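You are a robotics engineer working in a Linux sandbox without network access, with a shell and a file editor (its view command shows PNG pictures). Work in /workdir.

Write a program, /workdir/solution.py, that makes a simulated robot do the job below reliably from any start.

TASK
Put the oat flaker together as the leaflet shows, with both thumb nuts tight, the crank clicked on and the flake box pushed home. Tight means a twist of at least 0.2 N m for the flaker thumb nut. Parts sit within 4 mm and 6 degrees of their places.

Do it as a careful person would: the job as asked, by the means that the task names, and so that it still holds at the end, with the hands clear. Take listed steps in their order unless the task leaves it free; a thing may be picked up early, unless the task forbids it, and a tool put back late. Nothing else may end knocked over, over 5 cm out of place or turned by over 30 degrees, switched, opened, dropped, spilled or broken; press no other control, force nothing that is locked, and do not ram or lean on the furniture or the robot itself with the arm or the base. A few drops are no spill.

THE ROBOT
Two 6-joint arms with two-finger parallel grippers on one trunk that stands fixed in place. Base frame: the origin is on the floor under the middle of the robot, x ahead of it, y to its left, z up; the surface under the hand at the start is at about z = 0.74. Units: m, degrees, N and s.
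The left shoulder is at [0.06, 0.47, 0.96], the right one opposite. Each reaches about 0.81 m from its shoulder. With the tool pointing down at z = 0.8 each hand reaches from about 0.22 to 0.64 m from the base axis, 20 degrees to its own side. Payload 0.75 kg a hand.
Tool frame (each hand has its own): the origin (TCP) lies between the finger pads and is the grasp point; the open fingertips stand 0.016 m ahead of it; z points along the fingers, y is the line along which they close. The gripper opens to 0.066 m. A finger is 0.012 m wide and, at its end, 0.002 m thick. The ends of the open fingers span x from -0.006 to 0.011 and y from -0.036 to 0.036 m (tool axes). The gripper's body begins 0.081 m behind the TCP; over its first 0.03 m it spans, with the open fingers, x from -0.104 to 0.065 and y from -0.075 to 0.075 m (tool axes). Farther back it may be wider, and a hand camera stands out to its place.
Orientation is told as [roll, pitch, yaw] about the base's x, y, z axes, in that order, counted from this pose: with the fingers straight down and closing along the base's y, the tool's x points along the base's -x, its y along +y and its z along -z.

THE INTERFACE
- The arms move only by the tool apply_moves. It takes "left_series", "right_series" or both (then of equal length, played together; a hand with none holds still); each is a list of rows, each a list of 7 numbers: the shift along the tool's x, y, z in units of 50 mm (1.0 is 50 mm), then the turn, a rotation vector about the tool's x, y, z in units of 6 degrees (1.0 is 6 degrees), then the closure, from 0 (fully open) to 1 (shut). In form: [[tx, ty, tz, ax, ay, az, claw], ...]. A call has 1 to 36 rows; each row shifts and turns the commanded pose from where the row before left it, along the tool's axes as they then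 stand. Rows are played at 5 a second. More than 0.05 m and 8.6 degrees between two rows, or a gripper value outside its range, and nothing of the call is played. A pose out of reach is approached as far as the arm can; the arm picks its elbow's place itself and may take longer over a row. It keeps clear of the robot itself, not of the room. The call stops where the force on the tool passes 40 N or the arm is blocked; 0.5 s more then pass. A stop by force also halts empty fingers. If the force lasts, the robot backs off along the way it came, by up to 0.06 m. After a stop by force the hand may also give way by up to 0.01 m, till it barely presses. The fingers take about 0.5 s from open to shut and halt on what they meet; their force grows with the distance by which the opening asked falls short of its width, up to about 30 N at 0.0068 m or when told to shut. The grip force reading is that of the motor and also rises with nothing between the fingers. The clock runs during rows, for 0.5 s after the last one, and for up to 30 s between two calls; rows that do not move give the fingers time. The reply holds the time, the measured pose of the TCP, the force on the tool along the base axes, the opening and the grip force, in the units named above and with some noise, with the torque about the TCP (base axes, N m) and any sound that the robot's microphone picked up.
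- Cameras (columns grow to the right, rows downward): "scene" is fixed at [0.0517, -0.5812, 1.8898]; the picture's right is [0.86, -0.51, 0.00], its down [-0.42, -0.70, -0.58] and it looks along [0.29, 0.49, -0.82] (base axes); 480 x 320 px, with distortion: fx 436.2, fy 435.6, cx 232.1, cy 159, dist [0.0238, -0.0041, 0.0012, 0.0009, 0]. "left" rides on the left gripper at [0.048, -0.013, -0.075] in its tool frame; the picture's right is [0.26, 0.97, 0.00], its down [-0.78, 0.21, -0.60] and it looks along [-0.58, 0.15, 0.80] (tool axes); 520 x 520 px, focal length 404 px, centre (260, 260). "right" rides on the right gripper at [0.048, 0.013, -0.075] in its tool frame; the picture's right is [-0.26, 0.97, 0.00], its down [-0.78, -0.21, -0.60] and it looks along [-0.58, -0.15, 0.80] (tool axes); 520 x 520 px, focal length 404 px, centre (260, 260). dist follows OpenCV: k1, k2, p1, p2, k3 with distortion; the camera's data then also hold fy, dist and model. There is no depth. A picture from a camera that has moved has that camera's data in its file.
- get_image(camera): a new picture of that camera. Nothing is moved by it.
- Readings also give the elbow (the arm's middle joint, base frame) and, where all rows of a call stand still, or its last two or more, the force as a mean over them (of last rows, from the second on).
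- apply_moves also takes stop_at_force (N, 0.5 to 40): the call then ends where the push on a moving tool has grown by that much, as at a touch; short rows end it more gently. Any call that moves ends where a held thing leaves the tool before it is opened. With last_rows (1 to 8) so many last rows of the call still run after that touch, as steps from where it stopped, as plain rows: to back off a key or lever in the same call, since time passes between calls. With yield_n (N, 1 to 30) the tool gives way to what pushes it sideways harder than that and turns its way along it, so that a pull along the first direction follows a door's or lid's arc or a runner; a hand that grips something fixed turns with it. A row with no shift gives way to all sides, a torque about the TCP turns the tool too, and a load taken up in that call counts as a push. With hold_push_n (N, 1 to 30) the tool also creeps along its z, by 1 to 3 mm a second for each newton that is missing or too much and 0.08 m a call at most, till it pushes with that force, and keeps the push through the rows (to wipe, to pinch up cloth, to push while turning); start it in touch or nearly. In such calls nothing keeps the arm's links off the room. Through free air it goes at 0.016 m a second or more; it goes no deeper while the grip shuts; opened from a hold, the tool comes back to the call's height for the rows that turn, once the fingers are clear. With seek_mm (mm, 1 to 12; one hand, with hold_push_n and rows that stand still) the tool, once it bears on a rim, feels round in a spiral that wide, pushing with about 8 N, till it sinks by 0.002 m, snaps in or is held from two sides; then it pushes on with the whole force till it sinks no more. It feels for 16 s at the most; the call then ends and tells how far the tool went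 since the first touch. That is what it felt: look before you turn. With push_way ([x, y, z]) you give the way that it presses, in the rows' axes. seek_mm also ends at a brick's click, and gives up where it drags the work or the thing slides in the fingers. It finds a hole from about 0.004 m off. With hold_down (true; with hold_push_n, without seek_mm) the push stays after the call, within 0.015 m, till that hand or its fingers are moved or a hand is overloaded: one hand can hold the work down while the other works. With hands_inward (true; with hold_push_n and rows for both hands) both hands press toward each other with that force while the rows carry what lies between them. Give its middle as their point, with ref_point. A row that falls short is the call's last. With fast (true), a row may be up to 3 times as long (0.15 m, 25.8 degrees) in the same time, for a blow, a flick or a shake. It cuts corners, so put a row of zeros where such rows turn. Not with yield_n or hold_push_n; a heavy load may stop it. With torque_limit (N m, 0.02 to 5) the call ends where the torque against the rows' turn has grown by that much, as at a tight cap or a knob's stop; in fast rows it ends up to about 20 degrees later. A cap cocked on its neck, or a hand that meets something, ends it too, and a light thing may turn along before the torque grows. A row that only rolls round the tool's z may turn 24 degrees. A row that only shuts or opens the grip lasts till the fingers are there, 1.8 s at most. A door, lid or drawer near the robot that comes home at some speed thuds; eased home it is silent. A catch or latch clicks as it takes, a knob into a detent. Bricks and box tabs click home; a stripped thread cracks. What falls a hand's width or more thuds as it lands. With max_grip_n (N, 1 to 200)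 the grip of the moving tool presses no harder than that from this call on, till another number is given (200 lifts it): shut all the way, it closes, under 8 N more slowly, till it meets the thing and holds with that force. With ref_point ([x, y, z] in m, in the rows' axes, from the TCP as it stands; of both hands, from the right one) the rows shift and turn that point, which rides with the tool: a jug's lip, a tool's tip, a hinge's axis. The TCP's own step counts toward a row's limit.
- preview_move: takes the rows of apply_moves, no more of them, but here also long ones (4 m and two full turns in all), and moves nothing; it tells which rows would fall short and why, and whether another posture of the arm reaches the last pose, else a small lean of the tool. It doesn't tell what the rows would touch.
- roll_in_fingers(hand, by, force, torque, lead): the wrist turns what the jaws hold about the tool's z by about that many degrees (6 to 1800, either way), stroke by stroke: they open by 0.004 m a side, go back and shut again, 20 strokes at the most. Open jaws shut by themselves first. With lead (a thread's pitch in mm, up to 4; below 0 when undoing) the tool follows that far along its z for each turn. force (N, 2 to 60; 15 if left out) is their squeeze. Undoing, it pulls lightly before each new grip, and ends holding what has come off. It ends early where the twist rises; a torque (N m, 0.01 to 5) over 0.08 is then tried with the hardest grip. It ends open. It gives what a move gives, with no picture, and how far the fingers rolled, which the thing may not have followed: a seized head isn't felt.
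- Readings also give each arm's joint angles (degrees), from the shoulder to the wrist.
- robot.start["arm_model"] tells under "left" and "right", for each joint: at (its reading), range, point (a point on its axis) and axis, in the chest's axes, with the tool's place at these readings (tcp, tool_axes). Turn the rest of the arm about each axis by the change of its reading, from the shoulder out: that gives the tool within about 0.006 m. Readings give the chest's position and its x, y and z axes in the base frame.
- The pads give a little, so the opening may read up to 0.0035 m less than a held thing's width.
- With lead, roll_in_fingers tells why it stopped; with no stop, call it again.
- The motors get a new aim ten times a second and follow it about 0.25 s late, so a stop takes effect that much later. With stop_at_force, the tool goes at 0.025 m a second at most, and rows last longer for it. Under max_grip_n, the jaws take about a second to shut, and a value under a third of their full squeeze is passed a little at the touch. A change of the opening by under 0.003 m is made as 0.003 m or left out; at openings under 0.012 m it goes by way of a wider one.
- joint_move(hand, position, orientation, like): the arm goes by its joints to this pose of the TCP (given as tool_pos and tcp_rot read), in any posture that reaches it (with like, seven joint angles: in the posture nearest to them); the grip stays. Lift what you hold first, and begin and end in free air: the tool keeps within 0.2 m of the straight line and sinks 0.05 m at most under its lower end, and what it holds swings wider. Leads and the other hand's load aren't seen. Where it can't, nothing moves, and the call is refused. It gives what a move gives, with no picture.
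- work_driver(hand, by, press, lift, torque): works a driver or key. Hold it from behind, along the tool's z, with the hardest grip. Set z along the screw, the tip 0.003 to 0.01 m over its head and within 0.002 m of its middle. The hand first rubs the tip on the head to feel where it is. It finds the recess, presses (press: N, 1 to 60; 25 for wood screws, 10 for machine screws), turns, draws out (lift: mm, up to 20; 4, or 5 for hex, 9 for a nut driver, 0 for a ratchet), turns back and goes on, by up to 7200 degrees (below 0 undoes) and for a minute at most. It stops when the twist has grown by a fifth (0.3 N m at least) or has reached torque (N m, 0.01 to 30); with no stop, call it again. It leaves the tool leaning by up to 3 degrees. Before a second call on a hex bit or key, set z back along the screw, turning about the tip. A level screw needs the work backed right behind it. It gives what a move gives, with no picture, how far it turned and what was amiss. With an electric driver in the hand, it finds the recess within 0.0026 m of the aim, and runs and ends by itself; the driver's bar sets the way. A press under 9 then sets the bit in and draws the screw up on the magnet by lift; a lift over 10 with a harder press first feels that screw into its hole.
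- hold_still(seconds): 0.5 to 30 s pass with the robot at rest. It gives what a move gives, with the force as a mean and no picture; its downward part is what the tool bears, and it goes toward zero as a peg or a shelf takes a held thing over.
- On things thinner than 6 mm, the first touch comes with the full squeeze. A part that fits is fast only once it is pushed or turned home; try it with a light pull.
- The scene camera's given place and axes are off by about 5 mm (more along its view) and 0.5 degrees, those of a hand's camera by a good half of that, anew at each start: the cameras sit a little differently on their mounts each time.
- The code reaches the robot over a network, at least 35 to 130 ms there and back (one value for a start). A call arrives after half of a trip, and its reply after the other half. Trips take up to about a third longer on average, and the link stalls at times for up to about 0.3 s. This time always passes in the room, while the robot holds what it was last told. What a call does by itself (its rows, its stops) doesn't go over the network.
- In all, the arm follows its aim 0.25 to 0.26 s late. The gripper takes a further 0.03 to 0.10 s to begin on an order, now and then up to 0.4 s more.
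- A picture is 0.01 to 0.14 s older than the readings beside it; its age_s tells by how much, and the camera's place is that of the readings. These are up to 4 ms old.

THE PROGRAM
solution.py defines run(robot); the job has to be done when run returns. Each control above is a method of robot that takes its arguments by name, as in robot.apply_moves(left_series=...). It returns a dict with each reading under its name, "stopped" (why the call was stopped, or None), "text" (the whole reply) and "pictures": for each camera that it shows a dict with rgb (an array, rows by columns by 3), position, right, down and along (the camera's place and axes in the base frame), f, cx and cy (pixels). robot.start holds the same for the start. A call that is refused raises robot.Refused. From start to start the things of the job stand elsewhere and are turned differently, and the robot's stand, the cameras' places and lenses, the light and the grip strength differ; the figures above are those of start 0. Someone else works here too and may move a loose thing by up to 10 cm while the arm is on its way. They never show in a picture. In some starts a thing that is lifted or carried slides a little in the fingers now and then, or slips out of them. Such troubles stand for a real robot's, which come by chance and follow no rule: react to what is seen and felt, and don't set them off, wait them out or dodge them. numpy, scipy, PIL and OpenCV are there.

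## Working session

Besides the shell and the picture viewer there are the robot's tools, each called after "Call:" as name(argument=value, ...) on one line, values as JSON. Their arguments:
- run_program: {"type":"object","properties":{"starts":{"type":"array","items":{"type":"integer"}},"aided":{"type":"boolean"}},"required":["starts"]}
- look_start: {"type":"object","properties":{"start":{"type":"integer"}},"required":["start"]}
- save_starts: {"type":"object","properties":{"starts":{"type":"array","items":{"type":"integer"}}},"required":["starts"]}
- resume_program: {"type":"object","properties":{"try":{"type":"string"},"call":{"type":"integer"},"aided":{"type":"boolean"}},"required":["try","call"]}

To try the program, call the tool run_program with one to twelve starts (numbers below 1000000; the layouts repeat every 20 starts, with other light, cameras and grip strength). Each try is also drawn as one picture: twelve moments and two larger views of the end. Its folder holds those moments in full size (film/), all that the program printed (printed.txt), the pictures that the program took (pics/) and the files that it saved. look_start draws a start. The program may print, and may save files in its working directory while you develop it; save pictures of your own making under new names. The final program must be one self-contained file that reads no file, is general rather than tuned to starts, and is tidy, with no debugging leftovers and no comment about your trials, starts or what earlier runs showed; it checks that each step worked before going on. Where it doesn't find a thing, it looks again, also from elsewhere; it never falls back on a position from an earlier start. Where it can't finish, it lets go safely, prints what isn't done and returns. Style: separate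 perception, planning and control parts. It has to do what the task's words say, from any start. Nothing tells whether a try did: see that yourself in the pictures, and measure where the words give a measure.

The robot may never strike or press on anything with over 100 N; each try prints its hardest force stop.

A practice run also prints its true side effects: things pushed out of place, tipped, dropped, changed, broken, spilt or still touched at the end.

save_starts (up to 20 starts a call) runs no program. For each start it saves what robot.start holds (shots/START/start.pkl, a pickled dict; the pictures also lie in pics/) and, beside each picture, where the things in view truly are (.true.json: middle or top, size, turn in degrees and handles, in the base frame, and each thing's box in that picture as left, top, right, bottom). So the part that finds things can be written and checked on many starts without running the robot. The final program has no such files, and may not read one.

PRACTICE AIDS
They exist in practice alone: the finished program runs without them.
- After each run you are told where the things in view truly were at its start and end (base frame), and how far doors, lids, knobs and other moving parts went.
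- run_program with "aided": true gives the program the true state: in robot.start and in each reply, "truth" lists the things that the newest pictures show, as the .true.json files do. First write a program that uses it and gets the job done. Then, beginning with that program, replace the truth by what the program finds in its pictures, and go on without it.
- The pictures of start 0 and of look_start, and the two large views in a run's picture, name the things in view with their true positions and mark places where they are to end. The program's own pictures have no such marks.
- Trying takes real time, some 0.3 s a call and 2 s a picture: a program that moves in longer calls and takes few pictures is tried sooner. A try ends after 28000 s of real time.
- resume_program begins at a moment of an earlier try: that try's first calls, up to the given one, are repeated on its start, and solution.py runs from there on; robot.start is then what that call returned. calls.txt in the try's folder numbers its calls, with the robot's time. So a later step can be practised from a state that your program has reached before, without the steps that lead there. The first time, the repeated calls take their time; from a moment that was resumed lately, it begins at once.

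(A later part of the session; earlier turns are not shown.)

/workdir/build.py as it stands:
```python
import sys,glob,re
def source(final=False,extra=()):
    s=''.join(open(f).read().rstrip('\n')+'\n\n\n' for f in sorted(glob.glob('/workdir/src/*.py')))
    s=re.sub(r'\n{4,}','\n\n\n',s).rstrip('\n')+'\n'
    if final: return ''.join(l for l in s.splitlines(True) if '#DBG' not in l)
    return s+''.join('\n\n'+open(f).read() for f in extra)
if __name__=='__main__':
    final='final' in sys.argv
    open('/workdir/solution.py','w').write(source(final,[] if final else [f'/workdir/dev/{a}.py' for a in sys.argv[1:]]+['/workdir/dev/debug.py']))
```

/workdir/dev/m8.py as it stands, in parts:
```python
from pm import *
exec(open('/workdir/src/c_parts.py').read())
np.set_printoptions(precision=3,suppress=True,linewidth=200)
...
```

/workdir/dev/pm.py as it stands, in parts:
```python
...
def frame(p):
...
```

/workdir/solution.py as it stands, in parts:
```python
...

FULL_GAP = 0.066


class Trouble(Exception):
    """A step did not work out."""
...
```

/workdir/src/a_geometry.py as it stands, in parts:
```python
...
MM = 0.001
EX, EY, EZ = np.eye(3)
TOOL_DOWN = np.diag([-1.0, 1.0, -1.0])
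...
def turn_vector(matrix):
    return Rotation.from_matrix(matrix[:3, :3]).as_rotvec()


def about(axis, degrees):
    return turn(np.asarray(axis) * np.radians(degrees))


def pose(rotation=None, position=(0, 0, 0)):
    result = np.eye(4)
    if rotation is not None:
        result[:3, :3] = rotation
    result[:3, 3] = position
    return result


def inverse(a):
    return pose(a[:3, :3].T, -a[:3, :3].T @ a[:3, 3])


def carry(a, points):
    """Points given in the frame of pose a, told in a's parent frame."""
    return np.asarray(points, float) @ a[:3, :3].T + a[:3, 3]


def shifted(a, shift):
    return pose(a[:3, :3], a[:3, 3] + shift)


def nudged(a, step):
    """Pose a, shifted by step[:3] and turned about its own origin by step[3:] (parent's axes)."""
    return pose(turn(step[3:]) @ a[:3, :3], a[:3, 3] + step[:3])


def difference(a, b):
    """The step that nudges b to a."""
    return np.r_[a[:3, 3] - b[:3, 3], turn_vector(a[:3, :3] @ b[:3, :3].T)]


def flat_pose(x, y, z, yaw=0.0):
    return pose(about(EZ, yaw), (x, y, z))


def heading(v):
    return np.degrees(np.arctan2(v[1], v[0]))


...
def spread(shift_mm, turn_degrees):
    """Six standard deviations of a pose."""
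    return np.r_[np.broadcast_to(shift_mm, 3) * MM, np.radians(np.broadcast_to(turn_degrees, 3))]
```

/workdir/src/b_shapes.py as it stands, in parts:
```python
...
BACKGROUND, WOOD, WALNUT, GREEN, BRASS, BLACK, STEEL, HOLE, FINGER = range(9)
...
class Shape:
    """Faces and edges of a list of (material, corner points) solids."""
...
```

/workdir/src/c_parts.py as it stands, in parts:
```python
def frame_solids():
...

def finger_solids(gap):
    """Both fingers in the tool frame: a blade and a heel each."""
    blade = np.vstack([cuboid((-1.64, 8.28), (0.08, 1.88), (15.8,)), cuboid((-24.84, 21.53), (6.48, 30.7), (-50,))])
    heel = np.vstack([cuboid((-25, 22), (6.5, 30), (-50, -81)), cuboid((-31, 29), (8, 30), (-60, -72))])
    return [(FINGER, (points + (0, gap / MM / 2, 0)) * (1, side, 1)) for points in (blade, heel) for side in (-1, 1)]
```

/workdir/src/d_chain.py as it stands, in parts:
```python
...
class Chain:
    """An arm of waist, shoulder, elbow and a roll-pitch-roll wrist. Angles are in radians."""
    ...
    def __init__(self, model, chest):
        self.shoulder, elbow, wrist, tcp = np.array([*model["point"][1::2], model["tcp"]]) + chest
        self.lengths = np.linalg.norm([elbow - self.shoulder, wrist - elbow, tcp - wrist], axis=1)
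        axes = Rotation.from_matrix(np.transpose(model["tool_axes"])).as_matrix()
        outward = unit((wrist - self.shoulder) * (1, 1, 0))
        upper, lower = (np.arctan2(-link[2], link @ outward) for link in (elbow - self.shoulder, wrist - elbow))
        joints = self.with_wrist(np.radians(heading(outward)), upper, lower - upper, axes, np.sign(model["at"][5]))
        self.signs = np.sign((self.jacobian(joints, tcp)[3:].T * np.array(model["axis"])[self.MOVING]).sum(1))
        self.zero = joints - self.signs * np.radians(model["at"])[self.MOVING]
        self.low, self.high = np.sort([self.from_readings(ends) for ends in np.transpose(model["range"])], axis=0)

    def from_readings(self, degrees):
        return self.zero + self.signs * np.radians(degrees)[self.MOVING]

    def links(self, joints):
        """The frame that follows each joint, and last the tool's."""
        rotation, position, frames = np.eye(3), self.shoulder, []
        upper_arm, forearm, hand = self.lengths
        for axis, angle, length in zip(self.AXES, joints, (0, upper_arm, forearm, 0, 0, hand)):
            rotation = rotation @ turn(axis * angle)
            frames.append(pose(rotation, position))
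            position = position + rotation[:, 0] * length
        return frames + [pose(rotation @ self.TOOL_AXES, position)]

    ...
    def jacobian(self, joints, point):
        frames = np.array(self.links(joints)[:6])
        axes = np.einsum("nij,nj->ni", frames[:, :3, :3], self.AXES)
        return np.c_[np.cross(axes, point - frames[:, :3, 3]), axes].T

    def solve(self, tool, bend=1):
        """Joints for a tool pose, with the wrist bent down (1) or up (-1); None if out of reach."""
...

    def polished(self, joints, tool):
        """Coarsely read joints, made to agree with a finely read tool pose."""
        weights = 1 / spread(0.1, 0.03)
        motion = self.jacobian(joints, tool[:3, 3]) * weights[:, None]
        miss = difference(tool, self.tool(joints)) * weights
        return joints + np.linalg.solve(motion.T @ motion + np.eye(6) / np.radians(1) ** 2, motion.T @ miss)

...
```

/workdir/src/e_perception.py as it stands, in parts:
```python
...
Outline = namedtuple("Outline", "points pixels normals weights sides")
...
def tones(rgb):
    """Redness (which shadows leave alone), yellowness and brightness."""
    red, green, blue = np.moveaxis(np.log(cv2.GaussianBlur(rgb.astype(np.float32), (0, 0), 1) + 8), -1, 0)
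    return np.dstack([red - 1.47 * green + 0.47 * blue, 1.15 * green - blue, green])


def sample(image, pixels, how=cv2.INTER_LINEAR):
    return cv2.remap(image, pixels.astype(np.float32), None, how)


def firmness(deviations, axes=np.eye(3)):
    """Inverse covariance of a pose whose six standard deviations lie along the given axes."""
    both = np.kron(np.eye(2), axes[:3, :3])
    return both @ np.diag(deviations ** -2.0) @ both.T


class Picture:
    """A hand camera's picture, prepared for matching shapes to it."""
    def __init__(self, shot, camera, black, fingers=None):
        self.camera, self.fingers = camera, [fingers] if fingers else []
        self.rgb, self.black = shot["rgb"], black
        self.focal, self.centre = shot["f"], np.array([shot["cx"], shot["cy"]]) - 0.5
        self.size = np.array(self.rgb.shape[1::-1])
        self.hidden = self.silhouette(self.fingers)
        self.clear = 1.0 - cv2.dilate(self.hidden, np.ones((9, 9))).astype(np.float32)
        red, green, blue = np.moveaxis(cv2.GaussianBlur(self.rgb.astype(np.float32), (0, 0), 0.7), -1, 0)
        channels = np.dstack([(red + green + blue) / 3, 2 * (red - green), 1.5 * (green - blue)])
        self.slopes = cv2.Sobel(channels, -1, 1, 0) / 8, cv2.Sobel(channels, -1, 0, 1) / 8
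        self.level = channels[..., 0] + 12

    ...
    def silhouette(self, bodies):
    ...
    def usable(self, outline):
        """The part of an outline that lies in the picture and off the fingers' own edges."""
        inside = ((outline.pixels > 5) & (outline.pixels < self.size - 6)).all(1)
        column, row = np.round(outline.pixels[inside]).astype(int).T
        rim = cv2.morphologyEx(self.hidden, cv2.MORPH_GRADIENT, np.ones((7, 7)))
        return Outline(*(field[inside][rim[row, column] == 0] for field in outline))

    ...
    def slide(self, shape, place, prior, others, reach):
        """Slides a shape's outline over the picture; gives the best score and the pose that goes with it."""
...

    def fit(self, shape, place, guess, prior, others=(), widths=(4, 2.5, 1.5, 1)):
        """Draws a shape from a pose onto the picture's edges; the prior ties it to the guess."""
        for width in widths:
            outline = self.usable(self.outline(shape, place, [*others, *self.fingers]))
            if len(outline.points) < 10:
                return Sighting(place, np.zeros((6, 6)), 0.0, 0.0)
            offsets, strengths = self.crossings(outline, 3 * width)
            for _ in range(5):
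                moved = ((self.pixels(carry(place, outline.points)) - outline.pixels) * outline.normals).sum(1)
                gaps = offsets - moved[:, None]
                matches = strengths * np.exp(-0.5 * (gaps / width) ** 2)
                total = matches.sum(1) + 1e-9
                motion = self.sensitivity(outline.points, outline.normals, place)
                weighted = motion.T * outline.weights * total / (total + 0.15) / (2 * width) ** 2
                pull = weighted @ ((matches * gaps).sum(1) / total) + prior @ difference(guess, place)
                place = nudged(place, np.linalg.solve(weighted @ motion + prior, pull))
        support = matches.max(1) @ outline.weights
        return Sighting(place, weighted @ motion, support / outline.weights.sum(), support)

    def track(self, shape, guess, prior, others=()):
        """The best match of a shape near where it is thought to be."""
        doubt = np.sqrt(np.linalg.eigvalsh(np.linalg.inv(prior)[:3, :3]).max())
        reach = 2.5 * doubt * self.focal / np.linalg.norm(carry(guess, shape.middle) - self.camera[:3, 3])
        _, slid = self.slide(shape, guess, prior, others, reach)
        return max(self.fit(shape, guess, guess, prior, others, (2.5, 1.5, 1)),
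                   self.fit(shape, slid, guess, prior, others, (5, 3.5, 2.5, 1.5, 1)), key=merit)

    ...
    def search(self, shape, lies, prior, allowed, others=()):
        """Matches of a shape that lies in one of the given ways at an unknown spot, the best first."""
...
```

```bash
cd /workdir
cat > src/g_control.py <<'E'
# ======================================================================================
# Control
# ======================================================================================

ROW_SHIFT, ROW_TURN, ROWS_PER_CALL = 0.05, 6.0, 36


class Arm:
    """Moves one arm to true tool poses, allowing for its joint offsets and friction."""

    def __init__(self, robot, side):
        self.robot, self.side = robot, side
        self.chain = Chain(robot.start["arm_model"][side], robot.start["chest position"])
        self.note(robot.start)
        self.eye = Eye(robot.start["pictures"][side], self.chain.tool(self.chain.modelled))
        self.offsets = np.zeros(6)
        self.lags = np.radians([(-0.1, 0.2, -0.1, -0.1, -0.1, -0.1), (0.1, 1.7, 0.5, 0.2, 0.3, 0.2)])
        self.aim, self.aim_known, self.claw = self.joints - self.lags.mean(0), False, 0.0

    def note(self, reply):
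        rotation = Rotation.from_euler("xyz", reply[self.side + "_tcp_rot"], degrees=True).as_matrix() @ TOOL_DOWN
        self.joints = self.chain.polished(self.chain.from_readings(reply[self.side + "_joint angles"]),
                                          pose(rotation, reply[self.side + "_tool_pos"]))
        self.gap = reply[self.side + "_finger_gap"]
        self.force, self.moment = np.array(reply[self.side + "_ft_force"]), np.array(reply[self.side + "_moment"])
        self.reply = reply

    @property
    def tool(self):
        return self.chain.tool(self.joints + self.offsets)

    @property
    def bend(self):
        return 1 if self.joints[4] >= 0 else -1

    def joints_for(self, tool, bend=None):
        joints = self.chain.solve(tool, bend or self.bend)
        return None if joints is None else joints - self.offsets

    def margin(self, tool, bend=None):
        return self.chain.margin(self.joints_for(tool, bend))

    def look(self):
        shot = self.robot.get_image(camera=self.side)["pictures"][self.side]
        self.joints = self.chain.polished(self.joints, self.eye.read_tool(shot))
        return self.eye.picture(shot, self.tool, self.gap)

    def play(self, aims, **options):
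        """Sends the motors through joint aims, a row or more each. Tells whether all rows were played."""
        rows, passed = [], [self.aim]
        for aim in aims:
            start = passed[-1]
            step = difference(self.chain.tool(aim), self.chain.tool(start))
            count = 1 + int(max(np.linalg.norm(step[:3]) / 0.045, np.degrees(np.linalg.norm(step[3:])) / 8,
                                np.degrees(np.abs(aim - start).max()) / 15))
            for between in np.linspace(start, aim, count + 1)[1:]:
                row = inverse(self.chain.tool(passed[-1])) @ self.chain.tool(between)
                rows.append(np.r_[row[:3, 3] / ROW_SHIFT, np.degrees(turn_vector(row)) / ROW_TURN, self.claw].tolist())
                passed.append(between)
        for first in range(0, len(rows), ROWS_PER_CALL):
            self.note(self.robot.apply_moves(**{self.side + "_series": rows[first:first + ROWS_PER_CALL]}, **options))
            if self.reply["stopped"]:
                self.forget_aim()
                return False
        self.aim = passed[-1]
        return True

    def forget_aim(self):
        self.aim, self.aim_known = self.joints.copy(), False

    def jump(self, aim):
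        """Goes to a joint aim by the robot's own planner, which also makes the aim known again."""
        tool = self.chain.tool(aim)
        angles = Rotation.from_matrix(tool[:3, :3] @ TOOL_DOWN).as_euler("xyz", degrees=True)
        self.note(self.robot.joint_move(hand=self.side, position=tool[:3, 3].tolist(), orientation=angles.tolist(),
                                        like=self.chain.to_readings(aim)))
        self.aim, self.aim_known = aim, True
        if self.reply["stopped"]:
            self.forget_aim()

    def follow(self, path, free=True, **options):
        """Runs through joint positions, aiming past each by what the joints trail. In free air that is learnt."""
        reached, ways, aims = self.joints, np.zeros(6), []
        slack = np.radians(0.15)
        lag = np.clip(self.joints - self.aim, self.lags[0] - slack, self.lags[1] + slack)
        for joints in path:
            moves = np.abs(joints - reached) > np.radians(0.04)
            ways = np.where(moves, np.sign(joints - reached), ways)
            reached = np.where(moves, joints, reached)
            aims.append(reached - np.select([ways > 0, ways < 0], self.lags, lag))
        if not self.play(aims + aims[-1:], **options):
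            return False
        if free:
            surprise = np.clip(self.joints - reached, -np.radians(1), np.radians(1))
            self.lags += 0.4 * surprise * [ways > 0, ways < 0]
            self.lags = np.where(self.lags[0] > self.lags[1], self.lags.mean(0), self.lags)
        return True

    def glide(self, goal, pace=0.02, **options):
        """Moves the tool along a straight line, easing in at its end."""
        start = self.tool
        step = difference(goal, start)
        count = 1 + int(max(np.linalg.norm(step[:3]) / pace, np.linalg.norm(step[3:]) / np.radians(6)))
        shares = np.r_[np.arange(1, count), count - 0.4, count - 0.1, count] / count
        return self.follow([self.joints_for(self.chain.drawn_in(nudged(start, step * share), 8)) for share in shares],
                           **options)

    def settle(self, goal, tolerance=1.0 * MM, point=(0, 0, 0), way=None, tries=6):
        """Corrects the pose until a point of the tool is within tolerance; along the given way less is asked."""
        for _ in range(tries):
            miss = carry(goal, point) - carry(self.tool, point)
            if way is not None:
                miss -= 0.7 * (miss @ way) * way
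            if np.linalg.norm(miss) < tolerance and np.linalg.norm(difference(goal, self.tool)[3:]) < np.radians(0.8):
                return True
            motion = self.chain.jacobian(self.joints + self.offsets, carry(self.tool, point)) / spread(1, 0.8)[:, None]
            wish = np.r_[miss, difference(goal, self.tool)[3:]] / spread(1, 0.8)
            self.follow([self.joints + fewest_joints(motion, wish)])
        return False

    def travel(self, goal, height, bend=None):
        """Goes up to a height of the tool, across and down to the goal."""
        bend = bend or self.bend
        if self.tool[2, 3] < height - 0.01:
            self.glide(self.chain.drawn_in(raised(self.tool, height)), 0.03)
        above = self.joints_for(self.chain.drawn_in(raised(goal, height)), bend)
        if bend != self.bend:
            self.jump(above - self.lags[1])
        else:
            if not self.aim_known:
                self.jump(self.aim)
            self.follow(level_path(self, self.joints, above, height))
        if np.linalg.norm(goal[:3, 3] - self.tool[:3, 3]) > 0.008:
            self.glide(goal, 0.03)

    def open(self, gap=FULL_GAP):
        self.claw = float(np.clip(1 - gap / FULL_GAP, 0, 1))
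        self.play([self.aim])

    def shut(self):
        self.open(0.0)

    def relax(self):
        """Takes the strain off whatever the hand is pressing on."""
        self.play([self.joints - self.lags.mean(0)] * 2)

    def force_to(self, goal, gain=0.8):
        """Adds what the joints still lack to their aims, so that they bear harder toward the goal."""
        return self.play([self.aim + gain * (self.joints_for(self.chain.drawn_in(goal, 8)) - self.joints)])
E
cat > src/f_planning.py <<'E'
# ======================================================================================
# Planning
# ======================================================================================

class Trouble(Exception):
    """A step did not work out."""


def raised(tool, height):
    return shifted(tool, EZ * max(0.0, height - tool[2, 3]))


def leaning(yaw, tilt):
    """The tool turned about the vertical and tipped forward from pointing down."""
    return about(EZ, yaw) @ about(EY, -tilt) @ TOOL_DOWN


def level_path(arm, start, end, height):
    """Joint positions from start to end on which the tool stays above a height."""
    count = 2 + int(np.abs(np.degrees(end - start) / (3.5, 4, 5, 8, 7, 7)).max())
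    path = np.linspace(start, end, count + 1)[1:]
    for joints in path[:-1]:
        lifted = arm.joints_for(arm.chain.drawn_in(raised(arm.chain.tool(joints + arm.offsets), height), 8))
        joints[:3] = lifted[:3]
    return list(path)


def fewest_joints(motion, wish):
    """A joint step for a small correction. Each joint that moves lands a little off, so few are used."""
    scatter = np.linalg.norm(motion, axis=0) * np.radians((0.06, 0.15, 0.15, 0.12, 0.15, 0.12))
    best = np.inf, None
    for count in range(1, 7):
        for used in map(list, itertools.combinations(range(6), count)):
            step = np.zeros(6)
            step[used] = np.linalg.lstsq(motion[:, used], wish, rcond=1e-2)[0]
            cost = ((motion @ step - wish) ** 2).sum() + 0.5 * (scatter[used] ** 2).sum()
            best = min(best, (cost, step), key=lambda entry: entry[0])
    return best[1]


def viewpoint(arm, point, distance, yaw, tilt, lowest):
    """A reachable tool pose, turned about as wished, from which the camera looks at a point."""
    options = []
    for more_yaw, more_tilt, farther in itertools.product(range(-60, 61, 15), range(-20, 31, 10), (0, 0.04, 0.08, 0.14)):
        rotation = leaning(yaw + more_yaw, tilt + more_tilt)
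        tool = pose(rotation, point - rotation @ carry(arm.eye.mount, EZ * (distance + farther)))
        options.append((abs(more_yaw) + 1.5 * abs(more_tilt) + 400 * farther, tool))
    for _, tool in sorted(options, key=lambda option: option[0]):
        if tool[2, 3] > lowest and tool[0, 3] > 0.2 and arm.margin(tool, 1) > 3:
            return tool
    raise Trouble(f"the {arm.side} camera cannot be brought to look at {np.round(point, 2)}")


def work_spot(frame, table, shoulders):
    """Where to slide the frame, over bare table, so that both arms reach it well."""
    footprint = np.array(list(itertools.product(np.linspace(-0.076, 0.06, 24), np.linspace(-0.09, 0.09, 30))))
    footprint = footprint @ frame[:2, :2].T + frame[:2, 3]
    options = []
    for way in np.radians(np.arange(95, 266, 5)):
        for length in np.arange(0, 0.25, 0.004):
            shift = length * np.array([np.cos(way), np.sin(way)])
            covered = (np.abs((footprint + shift - frame[:2, 3]) @ frame[:2, :2]) < (0.08, 0.094)).all(1)
            if not (covered | table.is_bare(footprint + shift)).all():
                break
            reach = max(np.linalg.norm(frame[:2, 3] + shift - shoulder[:2]) for shoulder in shoulders)
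            options.append((max(reach, 0.55) + 0.03 * length, *shift))
    return shifted(frame, (*min(options)[1:], 0))
E
python - <<'E'
p='/workdir/src/d_chain.py'; s=open(p).read()
s=s.replace('''        self.zero = joints''','''        self.modelled = joints
        self.zero = joints''').replace('''    def links(self''','''    def to_readings(self, joints):
        return np.insert(np.degrees((joints - self.zero) * self.signs), 2, 0.0).tolist()

    def links(self''').replace('''    def polished(self''','''    def drawn_in(self, tool, elbow=22):
        """The pose, moved level toward the shoulder as far as it takes to keep the elbow bent by so many degrees."""
        upper_arm, forearm, hand = self.lengths
        x, y, z = tool[:3, 3] - hand * tool[:3, 2] - self.shoulder
        room = upper_arm ** 2 + forearm ** 2 + 2 * upper_arm * forearm * np.cos(np.radians(elbow)) - z * z
        return shifted(tool, np.array([x, y, 0]) * min(0.0, np.sqrt(max(room, 0.01)) / np.hypot(x, y) - 1))

    def polished(self''')
open(p,'w').write(s)
p='/workdir/src/c_parts.py'; s=open(p).read()
s=s.replace('''def finger_solids(gap):''','''FULL_GAP = 0.066


def finger_solids(gap):''')
open(p,'w').write(s)
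p='/workdir/src/e_perception.py'; s=open(p).read()
s=s.replace("""        self.rgb, self.black = shot["rgb"], black""","""        self.shot, self.rgb, self.black = shot, shot["rgb"], black""")
s=s.rstrip('\n')+'''


def camera_pose(shot):
    axes = Rotation.from_matrix(np.transpose([shot["right"], shot["down"], shot["along"]])).as_matrix()
    return pose(axes, shot["position"])


class Eye:
    """A hand camera: where it sits on the tool and how it renders black."""

    def __init__(self, shot, read_tool):
        self.given_mount = self.mount = inverse(read_tool) @ camera_pose(shot)
        self.black = None
        self.black = np.median(tones(shot["rgb"])[self.picture(shot, np.eye(4), FULL_GAP).hidden > 0], axis=0)

    def read_tool(self, shot):
        return camera_pose(shot) @ inverse(self.given_mount)

    def picture(self, shot, tool, gap):
        return Picture(shot, tool @ self.mount, self.black, (Shape(finger_solids(gap)), tool))

    def find_mount(self, shots, gap):
        """Finds the camera's true place on the tool from the fingers' edges in some pictures."""
        blades = Shape([(BLACK, points) for _, points in finger_solids(gap)[:2]])
        prior, errors = firmness(spread(3, 0.25)), []
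        for shot in shots:
            picture = Picture(shot, self.given_mount, self.black)
            _, slid = picture.slide(blades, np.eye(4), prior, (), 40)
            found = picture.fit(blades, slid, np.eye(4), prior, widths=(10, 7, 5, 3, 2, 1.5, 1, 1), creases=False)
            errors.append(difference(found.place, np.eye(4)))
        print('mount', np.round(np.median(errors, 0) / spread(1, 1), 2), np.round(np.std(errors, 0) / spread(1, 1), 2))  #DBG
        self.mount = inverse(nudged(np.eye(4), np.median(errors, axis=0))) @ self.given_mount


Reading = namedtuple("Reading", "arm joints camera sighting stand")


def calibrate(arms, readings, table_height):
    """Joint offsets of the arms and the frame's pose at each of its stands, from sightings of the frame."""
    stands = {reading.stand: reading.sighting.place for reading in readings}
    weights = []
    for reading in readings:
        lever = np.eye(6)
        lever[:3, 3:] = np.cross(reading.sighting.place[:3, 3] - reading.camera[:3, 3], np.eye(3))
        doubt = (np.linalg.inv(reading.sighting.firmness + firmness(spread(100, 20)))
                 + lever @ np.diag(spread(0.7, 0.15) ** 2) @ lever.T)
        weights.append(np.linalg.inv(np.linalg.cholesky(doubt)))

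    def unpack(values):
        places = {stand: flat_pose(x, y, values[12], np.degrees(yaw))
                  for stand, (x, y, yaw) in zip(stands, values[13:].reshape(-1, 3))}
        return dict(zip(arms, values[:12].reshape(2, 6))), places

    def misses(values):
        offsets, places = unpack(values)
        result = [values[:12] / np.radians((1, 2, 2, 3, 3, 3) * 2), [(values[12] - table_height) / 0.003]]
        for (arm, joints, camera, sighting, stand), weight in zip(readings, weights):
            seen = arm.chain.tool(joints + offsets[arm]) @ arm.eye.mount @ inverse(camera) @ sighting.place
            result.append(weight @ difference(seen, places[stand]))
        return np.concatenate(result)

    first = [(*place[:2, 3], np.radians(heading(place[:, 0]))) for place in stands.values()]
    solution = least_squares(misses, np.r_[np.zeros(12), table_height, np.ravel(first)], loss="soft_l1", f_scale=2)
    print('calib', np.round(np.degrees(solution.x[:12]), 2), np.round(solution.x[12:], 4), np.round(np.linalg.norm(solution.fun[13:].reshape(-1, 6), axis=1), 1))  #DBG
    return unpack(solution.x)


class TableMap:
    """Which cells of the table top are bare, by their colour in pictures from known places."""

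    CELL, CORNER, CELLS = 0.004, np.array([0.1, -0.7]), (175, 350)

    def __init__(self, pictures, frame_shape, frame):
        cells = np.moveaxis(np.indices(self.CELLS), 0, -1) * self.CELL + self.CORNER
        points = np.insert(cells, 2, frame[2, 3], axis=2)
        colours, seen = [], []
        for picture in pictures:
            pixels = picture.pixels(points)
            behind_frame = cv2.dilate(picture.silhouette([(frame_shape, frame)]), np.ones((9, 9)))
            colours.append(sample(cv2.GaussianBlur(tones(picture.rgb), (0, 0), 1.5), pixels) - picture.black)
            seen.append(sample(picture.clear * (1 - behind_frame), pixels) > 0.99)
        colours, seen = np.array(colours), np.array(seen)
        around = (np.abs(carry(inverse(frame), points)[..., :2]) < (0.11, 0.1)).all(2)
        alike = (np.abs(colours - np.median(colours[seen & around], axis=0)) < (0.045, 0.15, 1.3)).all(3)
        self.bare = cv2.medianBlur(np.uint8(2 * (alike & seen).sum(0) > seen.sum(0)), 5) > 0

    def is_bare(self, points):
        cells = np.clip(np.round((points[:, :2] - self.CORNER) / self.CELL).astype(int), 0, np.array(self.CELLS) - 1)
        return self.bare[tuple(cells.T)]
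'''
s=s.replace('''    def fit(self, shape, place, guess, prior, others=(), widths=(4, 2.5, 1.5, 1)):''','''    def fit(self, shape, place, guess, prior, others=(), widths=(4, 2.5, 1.5, 1), creases=True):''')
s=s.replace('''            outline = self.usable(self.outline(shape, place, [*others, *self.fingers]))
''','''            outline = self.usable(self.outline(shape, place, [*others, *self.fingers]))
            if not creases:
                outline = Outline(*(field[outline.weights == 1] for field in outline))
''')
open(p,'w').write(s)
E
cat > src/h_job.py <<'E'
# ======================================================================================
# The job
# ======================================================================================

TABLE_HEIGHT = 0.74
FRAME = Shape(frame_solids())


def on_table(points):
    return (points[..., 0] > 0.15) & (points[..., 0] < 0.8) & (np.abs(points[..., 1]) < 0.75)


class Job:
    def __init__(self, robot):
        self.arms = self.left, self.right = Arm(robot, "left"), Arm(robot, "right")
        self.frame, self.table, self.readings = None, None, []
        self.safe_height = TABLE_HEIGHT + 0.22

    def other(self, arm):
        return self.right if arm is self.left else self.left

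    def park(self, arm):
        rest = pose(leaning(0, 0), (0.33, 0.9 * arm.chain.shoulder[1], self.safe_height + 0.04))
        if np.linalg.norm(arm.tool[:3, 3] - rest[:3, 3]) > 0.08:
            arm.travel(rest, self.safe_height, 1)

    def look_at(self, arm, point, distance, yaw=0.0, tilt=0.0):
        """A picture of a point; the yaw counts from the direction in which the arm reaches for it."""
        yaw += heading(point - arm.chain.shoulder)
        arm.travel(viewpoint(arm, point, distance, yaw, tilt, self.safe_height), self.safe_height, 1)
        return arm.look()

    def find_frame(self):
        lies = [flat_pose(0, 0, TABLE_HEIGHT, yaw) for yaw in range(-72, 73, 12)]
        for x, y in ((0.5, 0.05), (0.5, -0.05), (0.5, 0.2), (0.5, -0.2), (0.38, 0.05), (0.62, -0.05)):
            arm = self.left if y > 0 else self.right
            self.park(self.other(arm))
            picture = self.look_at(arm, np.array([x, y, TABLE_HEIGHT + 0.05]), 0.38, np.sign(y) * 35, -5)
            found = picture.search(FRAME, lies, firmness(spread((50, 50, 20), (4, 4, 10))), on_table)
            if found and found[0].quality > 0.45 and found[0].support > 80:
                return arm, found[0].place
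        raise Trouble("the frame was not found")

    def study_frame(self, arm, stand, views):
        """Sights the frame from several sides and calibrates the arm on it; gives the joints and pictures."""
        self.park(self.other(arm))
        taken = []
        for yaw, tilt, distance in views:
            yaw *= np.sign(arm.chain.shoulder[1])
            picture = self.look_at(arm, carry(self.frame, (0, 0, 0.06)), distance, yaw, tilt)
            taken.append((arm, arm.joints, picture.shot))
            known = sum(reading.arm is arm for reading in self.readings)
            sighting = picture.track(FRAME, self.frame, firmness(spread(20, 4) if known < 3 else spread(10, 2)))
            if sighting.quality > 0.45 and sighting.support > 80:
                self.readings.append(Reading(arm, arm.joints, picture.camera, sighting, stand))
                offsets, places = calibrate(self.arms, self.readings, TABLE_HEIGHT)
                self.frame = places[stand]
                for each in self.arms:
                    each.offsets = offsets[each]
        return taken

    def get_bearings(self):
        for arm in self.arms:
            shots = [arm.robot.start["pictures"][arm.side]]
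            arm.travel(pose(leaning(0, 0), (0.4, 0.7 * arm.chain.shoulder[1], 1.03)), self.safe_height, 1)
            shots.append(arm.look().shot)
            self.park(arm)
            arm.eye.find_mount(shots + [arm.look().shot], arm.gap)
        first, self.frame = self.find_frame()
        views = [(30, 0, 0.3), (75, -20, 0.26), (50, 20, 0.32), (0, -25, 0.26), (-35, 5, 0.3), (10, 20, 0.34)]
        taken = self.study_frame(first, 0, views) + self.study_frame(self.other(first), 0, views)
        self.table = TableMap([arm.eye.picture(shot, arm.chain.tool(joints + arm.offsets), FULL_GAP)
                               for arm, joints, shot in taken], FRAME, self.frame)


def run(robot):
    job = Job(robot)
    job.get_bearings()
    spot = work_spot(job.frame, job.table, [arm.chain.shoulder for arm in job.arms])
    print('spot', job.frame[:3, 3], spot[:3, 3]); cv2.imwrite('map.png', job.table.bare[::-1, ::-1] * np.uint8(255))  #DBG
E
cat > dev/debug.py <<'E'
# ---- development only ----
import pickle, os, time, traceback
np.set_printoptions(precision=2,suppress=True,linewidth=220)
_LOG=open('trace.txt','w'); _PICS=[]; _CALLS=[]; _print=print; _JOB=[]
def print(*a):
    _print(f'[{len(_CALLS)}]',*a,file=_LOG,flush=True)
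class _Rec:
    def __init__(s,r): s._r=r; s.start=r.start; s.Refused=r.Refused
    def __getattr__(s,name):
        def call(**kw):
            try: r=getattr(s._r,name)(**kw)
            except s.Refused as e: print('REFUSED',name,e); raise
            _CALLS.append((name,kw,{k:v for k,v in r.items() if k!='pictures'}))
            extra=[l for l in r.get('text','').split('\n') if l and not l.startswith(('t:','left_','right_','chest','left joints','right joints'))]
            if extra and name!='get_image': print('  >>',name,' / '.join(extra)[:400])
            return r
        return call
def _overlay(pic,items):
    im=(255*(pic.rgb[:,:,::-1]/255.)**.75).astype('uint8').copy()
    for i,(sh,T,oth) in enumerate(items):
        S=pic.usable(pic.outline(sh,T,[*oth,*pic.fingers],5))
        for u in S.pixels: cv2.circle(im,tuple(np.round(u*16).astype(int)),10,[(0,0,255),(255,0,0),(0,255,0),(255,0,255)][i%4],-1,cv2.LINE_AA,4)
    return im[::-1,::-1]
def _name(shape):
    return getattr(shape,'name',None) or f'shape{len(shape.solids)}'
_look=Arm.look
def _dlook(self):
    p=_look(self); p.n=len(_PICS); p.items=[]
    _PICS.append(dict(shot=p.shot,side=self.side,joints=self.joints,tool=self.tool,gap=self.gap,mount=self.eye.mount,black=self.eye.black,offsets=self.offsets,call=len(_CALLS),truth=_CALLS[-1][2].get('truth'),fits=[]))
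    return p
Arm.look=_dlook
def _note(pic,kind,shape,guess,prior,others,s):
    if not hasattr(pic,'n'): return
    _PICS[pic.n]['fits'].append(dict(kind=kind,name=_name(shape),recipe=shape.recipe,guess=guess,prior=prior,others=[(o.recipe,T) for o,T in others],result=tuple(s) if s else None))
    if not s: print(f'  pic{pic.n} {kind} {_name(shape)} none'); return
    d=difference(s.place,guess)/spread(1,1) if kind=='track' else ''
    print(f'  pic{pic.n} {kind} {_name(shape)} q{s.quality:.2f} s{s.support:.0f} at',np.round(s.place[:3,3]*1000,1),f'{heading(s.place[:,0]):.1f}',np.round(d,1) if kind=='track' else '')
    pic.items.append((shape,s.place,others)); os.makedirs('ov',exist_ok=True); cv2.imwrite(f'ov/{pic.n}.jpg',_overlay(pic,pic.items))
_track=Picture.track; _search=Picture.search
def _dtrack(self,shape,guess,prior,others=()):
    s=_track(self,shape,guess,prior,others); _note(self,'track',shape,guess,prior,others,s); return s
def _dsearch(self,shape,lies,prior,allowed,others=()):
    r=_search(self,shape,lies,prior,allowed,others); _note(self,'search',shape,lies,prior,others,r[0] if r else None); return r
Picture.track=_dtrack; Picture.search=_dsearch
_run=run
def run(robot):
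    t=time.time()
    try: _run(_Rec(robot))
    except Exception: print(traceback.format_exc()); _print(traceback.format_exc()[-600:])
    finally:
        _print(f'real {time.time()-t:.0f}s cpu {time.process_time():.0f}s pics {len(_PICS)}')
        for p in _PICS: p['shot']={**p['shot'],'rgb':cv2.imencode('.png',p['shot']['rgb'])[1]}
        pickle.dump(dict(start=robot.start,pics=_PICS,calls=_CALLS),open('log.pkl','wb'))
E
python build.py; df -h /workdir | tail -1
```

```text
/dev/vda        252G  1.6G   80G   2% /
```

Call:
run_program(starts=[15,9,17], aided=true)

```text
start 15: the program ran to its end; ended at 57 s after 38 calls; force stops 0; side effects: none; picture: runs/011_start15/film.png
truly, at the start (base frame, m): short-axle roller middle [0.551, -0.14, 0.759], turned -147.0 degrees; long-axle roller middle [0.484, -0.144, 0.759], turned 147.0 degrees; bearing block middle [0.339, 0.341, 0.758], turned -90.0 degrees; bearing block middle [0.338, 0.406, 0.758], turned -90.0 degrees; flaker cover middle [0.433, 0.363, 0.755], turned -90.0 degrees; hopper middle [0.538, 0.352, 0.78], turned 0.0 degrees; flake box middle [0.446, 0.461, 0.77], turned -90.0 degrees; flaker thumb nut middle [0.373, -0.2, 0.757], turned -100.0 degrees; flaker thumb nut middle [0.319, -0.191, 0.757], turned -100.0 degrees; crank middle [0.378, -0.127, 0.755], turned 170.0 degrees; oat flaker frame middle [0.475, 0.13, 0.817], turned -90.0 degrees; flaker parts tray middle [0.438, 0.401, 0.745], turned -90.0 degrees; flaker fittings tray middle [0.437, -0.151, 0.745], turned -100.0 degrees; flaker leaflet middle [0.731, 0.148, 0.873], turned -86.0 degrees
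truly, at the end (base frame, m): short-axle roller middle [0.551, -0.14, 0.759], turned -147.0 degrees; long-axle roller middle [0.484, -0.144, 0.759], turned 147.0 degrees; bearing block middle [0.339, 0.341, 0.758], turned -90.0 degrees; bearing block middle [0.338, 0.406, 0.758], turned -90.0 degrees; flaker cover middle [0.433, 0.363, 0.755], turned -90.0 degrees; hopper middle [0.538, 0.352, 0.78], turned 0.0 degrees; flake box middle [0.446, 0.461, 0.77], turned -90.0 degrees; flaker thumb nut middle [0.373, -0.2, 0.757], turned -100.0 degrees; flaker thumb nut middle [0.319, -0.191, 0.757], turned -100.0 degrees; crank middle [0.378, -0.127, 0.755], turned 170.0 degrees; oat flaker frame middle [0.475, 0.13, 0.817], turned -90.0 degrees; flaker parts tray middle [0.438, 0.401, 0.745], turned -90.0 degrees; flaker fittings tray middle [0.437, -0.151, 0.745], turned -100.0 degrees; flaker leaflet middle [0.731, 0.148, 0.873], turned -86.0 degrees
truly, parts that move: brown gift box lid flap turns from 90 (shut) to 0 (open) degrees: 0 at the start, 0 to 0 on the way, 0 at the end; brown gift box lid turns from 90 (shut) to 0 (open) degrees: 0 at the start, 0 to 0 on the way, 0 at the end; brown gift box right lid wing turns from 90 (shut) to 0 (open) degrees: 0 at the start, 0 to 0 on the way, 0 at the end; brown gift box left lid wing turns from 90 (shut) to 0 (open) degrees: 0 at the start, 0 to 0 on the way, 0 at the end; brown gift box back wall turns from 90 (shut) to 0 (open) degrees: -0 at the start, -0 to -0 on the way, -0 at the end
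real 48s cpu 7s pics 17

start 9: the program ran to its end; ended at 56 s after 39 calls; force stops 0; side effects: none; picture: runs/011_start9/film.png
truly, at the start (base frame, m): short-axle roller middle [0.641, -0.31, 0.759], turned -154.0 degrees; long-axle roller middle [0.574, -0.307, 0.759], turned 141.0 degrees; bearing block middle [0.425, 0.156, 0.758], turned -90.0 degrees; bearing block middle [0.425, 0.221, 0.758], turned -90.0 degrees; flaker cover middle [0.52, 0.178, 0.755], turned -90.0 degrees; hopper middle [0.625, 0.165, 0.78], turned 0.0 degrees; flake box middle [0.533, 0.276, 0.77], turned -90.0 degrees; flaker thumb nut middle [0.457, -0.351, 0.757], turned -106.0 degrees; flaker thumb nut middle [0.404, -0.336, 0.757], turned -106.0 degrees; crank middle [0.47, -0.279, 0.755], turned 164.0 degrees; oat flaker frame middle [0.575, -0.02, 0.817], turned -90.0 degrees; flaker fittings tray middle [0.527, -0.309, 0.745], turned -106.0 degrees; flaker parts tray middle [0.525, 0.216, 0.745], turned -90.0 degrees
truly, at the end (base frame, m): short-axle roller middle [0.641, -0.31, 0.759], turned -154.0 degrees; long-axle roller middle [0.574, -0.307, 0.759], turned 141.0 degrees; bearing block middle [0.425, 0.156, 0.758], turned -90.0 degrees; bearing block middle [0.425, 0.221, 0.758], turned -90.0 degrees; flaker cover middle [0.52, 0.178, 0.755], turned -90.0 degrees; hopper middle [0.625, 0.165, 0.78], turned 0.0 degrees; flake box middle [0.533, 0.276, 0.77], turned -90.0 degrees; flaker thumb nut middle [0.457, -0.351, 0.757], turned -106.0 degrees; flaker thumb nut middle [0.404, -0.336, 0.757], turned -106.0 degrees; crank middle [0.47, -0.279, 0.755], turned 164.0 degrees; oat flaker frame middle [0.575, -0.02, 0.817],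 turned -90.0 degrees; flaker fittings tray middle [0.527, -0.309, 0.745], turned -106.0 degrees; flaker parts tray middle [0.525, 0.216, 0.745], turned -90.0 degrees
truly, parts that move: brown gift box lid flap turns from 90 (shut) to 0 (open) degrees: 0 at the start, 0 to 0 on the way, 0 at the end; brown gift box lid turns from 90 (shut) to 0 (open) degrees: 0 at the start, 0 to 0 on the way, 0 at the end; brown gift box left lid wing turns from 90 (shut) to 0 (open) degrees: 0 at the start, 0 to 0 on the way, 0 at the end
real 47s cpu 7s pics 17

start 17: the program ran to its end; ended at 44 s after 31 calls; force stops 0; side effects: none; picture: runs/011_start17/film.png
truly, at the start (base frame, m): short-axle roller middle [0.633, -0.237, 0.759], turned -141.0 degrees; long-axle roller middle [0.567, -0.248, 0.759], turned 154.0 degrees; bearing block middle [0.455, 0.394, 0.758], turned -100.0 degrees; bearing block middle [0.466, 0.458, 0.758], turned -100.0 degrees; flaker cover middle [0.552, 0.399, 0.755], turned -100.0 degrees; hopper middle [0.653, 0.369, 0.78], turned -10.0 degrees; flake box middle [0.582, 0.493, 0.77], turned -100.0 degrees; flaker thumb nut middle [0.463, -0.318, 0.757], turned -93.0 degrees; flaker thumb nut middle [0.408, -0.314, 0.757], turned -93.0 degrees; crank middle [0.46, -0.244, 0.755], turned 177.0 degrees; oat flaker frame middle [0.575, 0.08, 0.817], turned -90.0 degrees; flaker fittings tray middle [0.522, -0.261, 0.745], turned -93.0 degrees; flaker parts tray middle [0.564, 0.436, 0.745], turned -100.0 degrees
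truly, at the end (base frame, m): short-axle roller middle [0.633, -0.237, 0.759], turned -141.0 degrees; long-axle roller middle [0.567, -0.248, 0.759], turned 154.0 degrees; bearing block middle [0.455, 0.394, 0.758], turned -100.0 degrees; bearing block middle [0.466, 0.458, 0.758], turned -100.0 degrees; flaker cover middle [0.552, 0.399, 0.755], turned -100.0 degrees; hopper middle [0.653, 0.369, 0.78], turned -10.0 degrees; flake box middle [0.582, 0.493, 0.77], turned -100.0 degrees; flaker thumb nut middle [0.463, -0.318, 0.757], turned -93.0 degrees; flaker thumb nut middle [0.408, -0.314, 0.757], turned -93.0 degrees; crank middle [0.46, -0.244, 0.755], turned 177.0 degrees; oat flaker frame middle [0.575, 0.08, 0.817], turned -90.0 degrees; flaker parts tray middle [0.564, 0.436, 0.745], turned -100.0 degrees; flaker fittings tray middle [0.522, -0.261, 0.745], turned -93.0 degrees
truly, parts that move: brown gift box lid flap turns from 90 (shut) to 0 (open) degrees: 0 at the start, 0 to 0 on the way, 0 at the end; brown gift box lid turns from 90 (shut) to 0 (open) degrees: 0 at the start, 0 to 0 on the way, 0 at the end; brown gift box left lid wing turns from 90 (shut) to 0 (open) degrees: 0 at the start, 0 to 0 on the way, 0 at the end; brown gift box left back ear turns from 90 (shut) to 0 (open) degrees: 0 at the start, 0 to 0 on the way, 0 at the end
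^^^^^^^^^^^^^^^^^^^^^^^^^^^
  File "solution.py", line 946, in study_frame
    picture = self.look_at(arm, carry(self.frame, (0, 0, 0.06)), distance, yaw, tilt)
  File "solution.py", line 926, in look_at
    arm.travel(viewpoint(arm, point, distance, yaw, tilt, self.safe_height), self.safe_height, 1)
               ~~~~~~~~~^^^^^^^^^^^^^^^^^^^^^^^^^^^^^^^^^^^^^^^^^^^^^^^^^^^
  File "solution.py", line 727, in viewpoint
    raise Trouble(f"the {arm.side} camera cannot be brought to look at {np.round(point, 2)}")
<run_path>.Trouble: the right camera cannot be brought to look at [0.59 0.07 0.8 ]

real 37s cpu 5s pics 14
```

```bash
cd /workdir; ls runs/011_start15 runs/011_start15/pics | head -40; cat runs/011_start15/trace.txt | cut -c1-250; tail -n 2 runs/011_start{9,17}/trace.txt
```

```text
runs/011_start15:
calls.txt
film
film.png
log.pkl
map.png
ov
pics
printed.txt
solution.py
trace.txt

runs/011_start15/pics:
000_left.json
000_left.png
000_right.json
000_right.png
000_scene.json
000_scene.png
003_left.json
003_left.png
005_left.json
005_left.png
009_right.json
009_right.png
012_right.json
012_right.png
014_left.json
014_left.png
017_left.json
017_left.png
019_left.json
019_left.png
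022_left.json
022_left.png
024_left.json
024_left.png
027_left.json
027_left.png
029_left.json
[5] mount [ 1.69  0.69 -0.68  0.15  0.11 -0.01] [0.   0.   0.01 0.02 0.01 0.01]
[10] mount [-4.23 -0.36  3.39 -0.24 -0.04 -0.17] [0.01 0.02 0.04 0.01 0.02 0.02]
[12]   pic4 search shape16 q0.65 s344 at [484.3 117.5 744.8] 2.8 
[14]   pic5 track shape16 q0.65 s487 at [483.3 118.7 747.5] 2.3 [-1.   1.2  2.7 -0.2  0.1 -0.5]
[14] calib [ 0.    0.03  0.44 -0.99  2.85  0.03  0.   -0.   -0.   -0.   -0.    0.  ] [0.74 0.46 0.13 0.04] [0.1]
[16]   pic6 track shape16 q0.59 s421 at [459.  130.3 740.8] 2.4 [-3.2 -3.4  1.1  0.6  0.7  0. ]
[16] calib [ 0.    0.47 -0.37 -0.78  3.21  2.65 -0.   -0.   -0.    0.    0.   -0.  ] [ 0.74  0.47  0.13 -0.  ] [0.4 0.4]
[18]   pic7 track shape16 q0.64 s445 at [465.7 127.  740. ] -0.4 [ 0.7  0.2 -0.2 -0.  -0.2 -0.1]
[18] calib [-0.    0.56 -0.54 -0.81  3.34  2.69 -0.   -0.    0.   -0.    0.    0.  ] [ 0.74  0.47  0.13 -0.01] [0.5 0.7 1.1]
[20]   pic8 track shape16 q0.64 s452 at [463.7 126.2 740.1] -0.3 [-1.3 -0.4 -0.  -0.1  0.3  0. ]
[20] calib [ 0.    0.64 -0.68 -0.78  3.35  2.39  0.   -0.    0.    0.   -0.   -0.  ] [ 0.74  0.47  0.13 -0.  ] [0.6 0.8 1.3 0.7]
[22]   pic9 track shape16 q0.64 s460 at [465.3 125.7 740.7] 0.0 [-0.  -1.1  0.5 -0.2  0.1  0.1]
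[22] calib [ 0.    0.54 -0.52 -0.72  3.29  2.49  0.    0.    0.   -0.   -0.   -0.  ] [ 0.74  0.47  0.13 -0.  ] [0.6 0.7 1.6 0.6 1.1]
[24]   pic10 track shape16 q0.64 s382 at [466.6 126.5 741.4] -0.1 [ 1.3 -0.6  1.1  0.1 -0.1  0. ]
[24] calib [ 0.    0.39 -0.29 -0.75  3.21  2.43  0.    0.   -0.    0.    0.    0.  ] [ 0.74  0.46  0.13 -0.  ] [0.5 0.9 1.7 0.7 1.2 1.2]
[27]   pic11 track shape16 q0.66 s377 at [484.1 116.8 739.3] -2.9 [ 19.2 -10.6  -1.2  -0.4  -0.1  -2.9]
[27] calib [ 0.89  0.37 -0.29 -0.75  3.23  2.45  0.65 -0.51  0.73  0.71 -0.75 -3.03] [0.74 0.47 0.13 0.01] [0.5 0.9 1.7 0.7 1.2 1.2 0.3]
[29]   pic12 track shape16 q0.65 s404 at [470.2 133.9 741. ] 0.8 [ 0.   0.1  0.4 -0.1  0.  -0.1]
[29] calib [ 1.    0.37 -0.29 -0.75  3.23  2.45  0.57 -0.4   0.59  0.75 -0.76 -3.25] [0.74 0.47 0.13 0.02] [0.5 0.9 1.7 0.7 1.2 1.2 0.3 0.3]
[32]   pic13 track shape16 q0.71 s400 at [471.1 134.7 741. ] 1.3 [ 0.3  0.2  0.4 -0.1  0.1  0.4]
[32] calib [ 1.19  0.35 -0.3  -0.74  3.25  2.46  0.51  0.03 -0.22  0.77 -0.43 -3.43] [0.74 0.47 0.14 0.02] [0.5 0.8 1.7 0.7 1.2 1.2 0.5 0.6 1.1]
[34]   pic14 track shape16 q0.70 s368 at [470.8 136.9 740.2] 1.0 [-1.1  1.  -0.7  0.1  0.  -0.1]
[34] calib [ 1.17  0.33 -0.27 -0.74  3.25  2.49  0.53  0.05 -0.28  0.73 -0.35 -3.38] [0.74 0.47 0.14 0.02] [0.5 0.8 1.6 0.8 1.2 1.2 0.4 0.6 1.3 1.2]
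[36]   pic15 track shape16 q0.66 s370 at [469.9 136.4 741.3] 0.9 [-1.8  0.6  0.5  0.2  0.1 -0.1]
[36] calib [ 1.13  0.29 -0.22 -0.73  3.24  2.56  0.58  0.08 -0.33  0.66 -0.31 -3.25] [0.74 0.47 0.14 0.02] [0.5 0.8 1.6 0.9 1.3 1.2 0.6 0.7 1.5 1.  1.6]
[38]   pic16 track shape16 q0.66 s400 at [471.5 135.3 741.1] 0.9 [ 0.1 -0.3  0.2 -0.1  0.  -0.1]
[38] calib [ 1.14  0.29 -0.22 -0.73  3.25  2.56  0.58  0.08 -0.33  0.66 -0.33 -3.27] [0.74 0.47 0.14 0.02] [0.5 0.8 1.6 0.9 1.3 1.2 0.6 0.7 1.4 1.1 1.6 0.4]
[38] spot [0.47 0.14 0.74] [0.35 0.07 0.74]
==> runs/011_start9/trace.txt <==
[39] calib [-0.78  0.91 -0.91  2.46  1.93  2.89  1.24  0.87 -0.4  -3.61  0.84  2.32] [ 0.74  0.57 -0.02  0.  ] [1.4 2.1 2.1 0.9 1.7 1.  1.1 0.9 1.2 0.8 2.2 0.9]
[39] spot [ 0.57 -0.02  0.74] [0.42 0.01 0.74]

==> runs/011_start17/trace.txt <==
<run_path>.Trouble: the right camera cannot be brought to look at [0.59 0.07 0.8 ]
```

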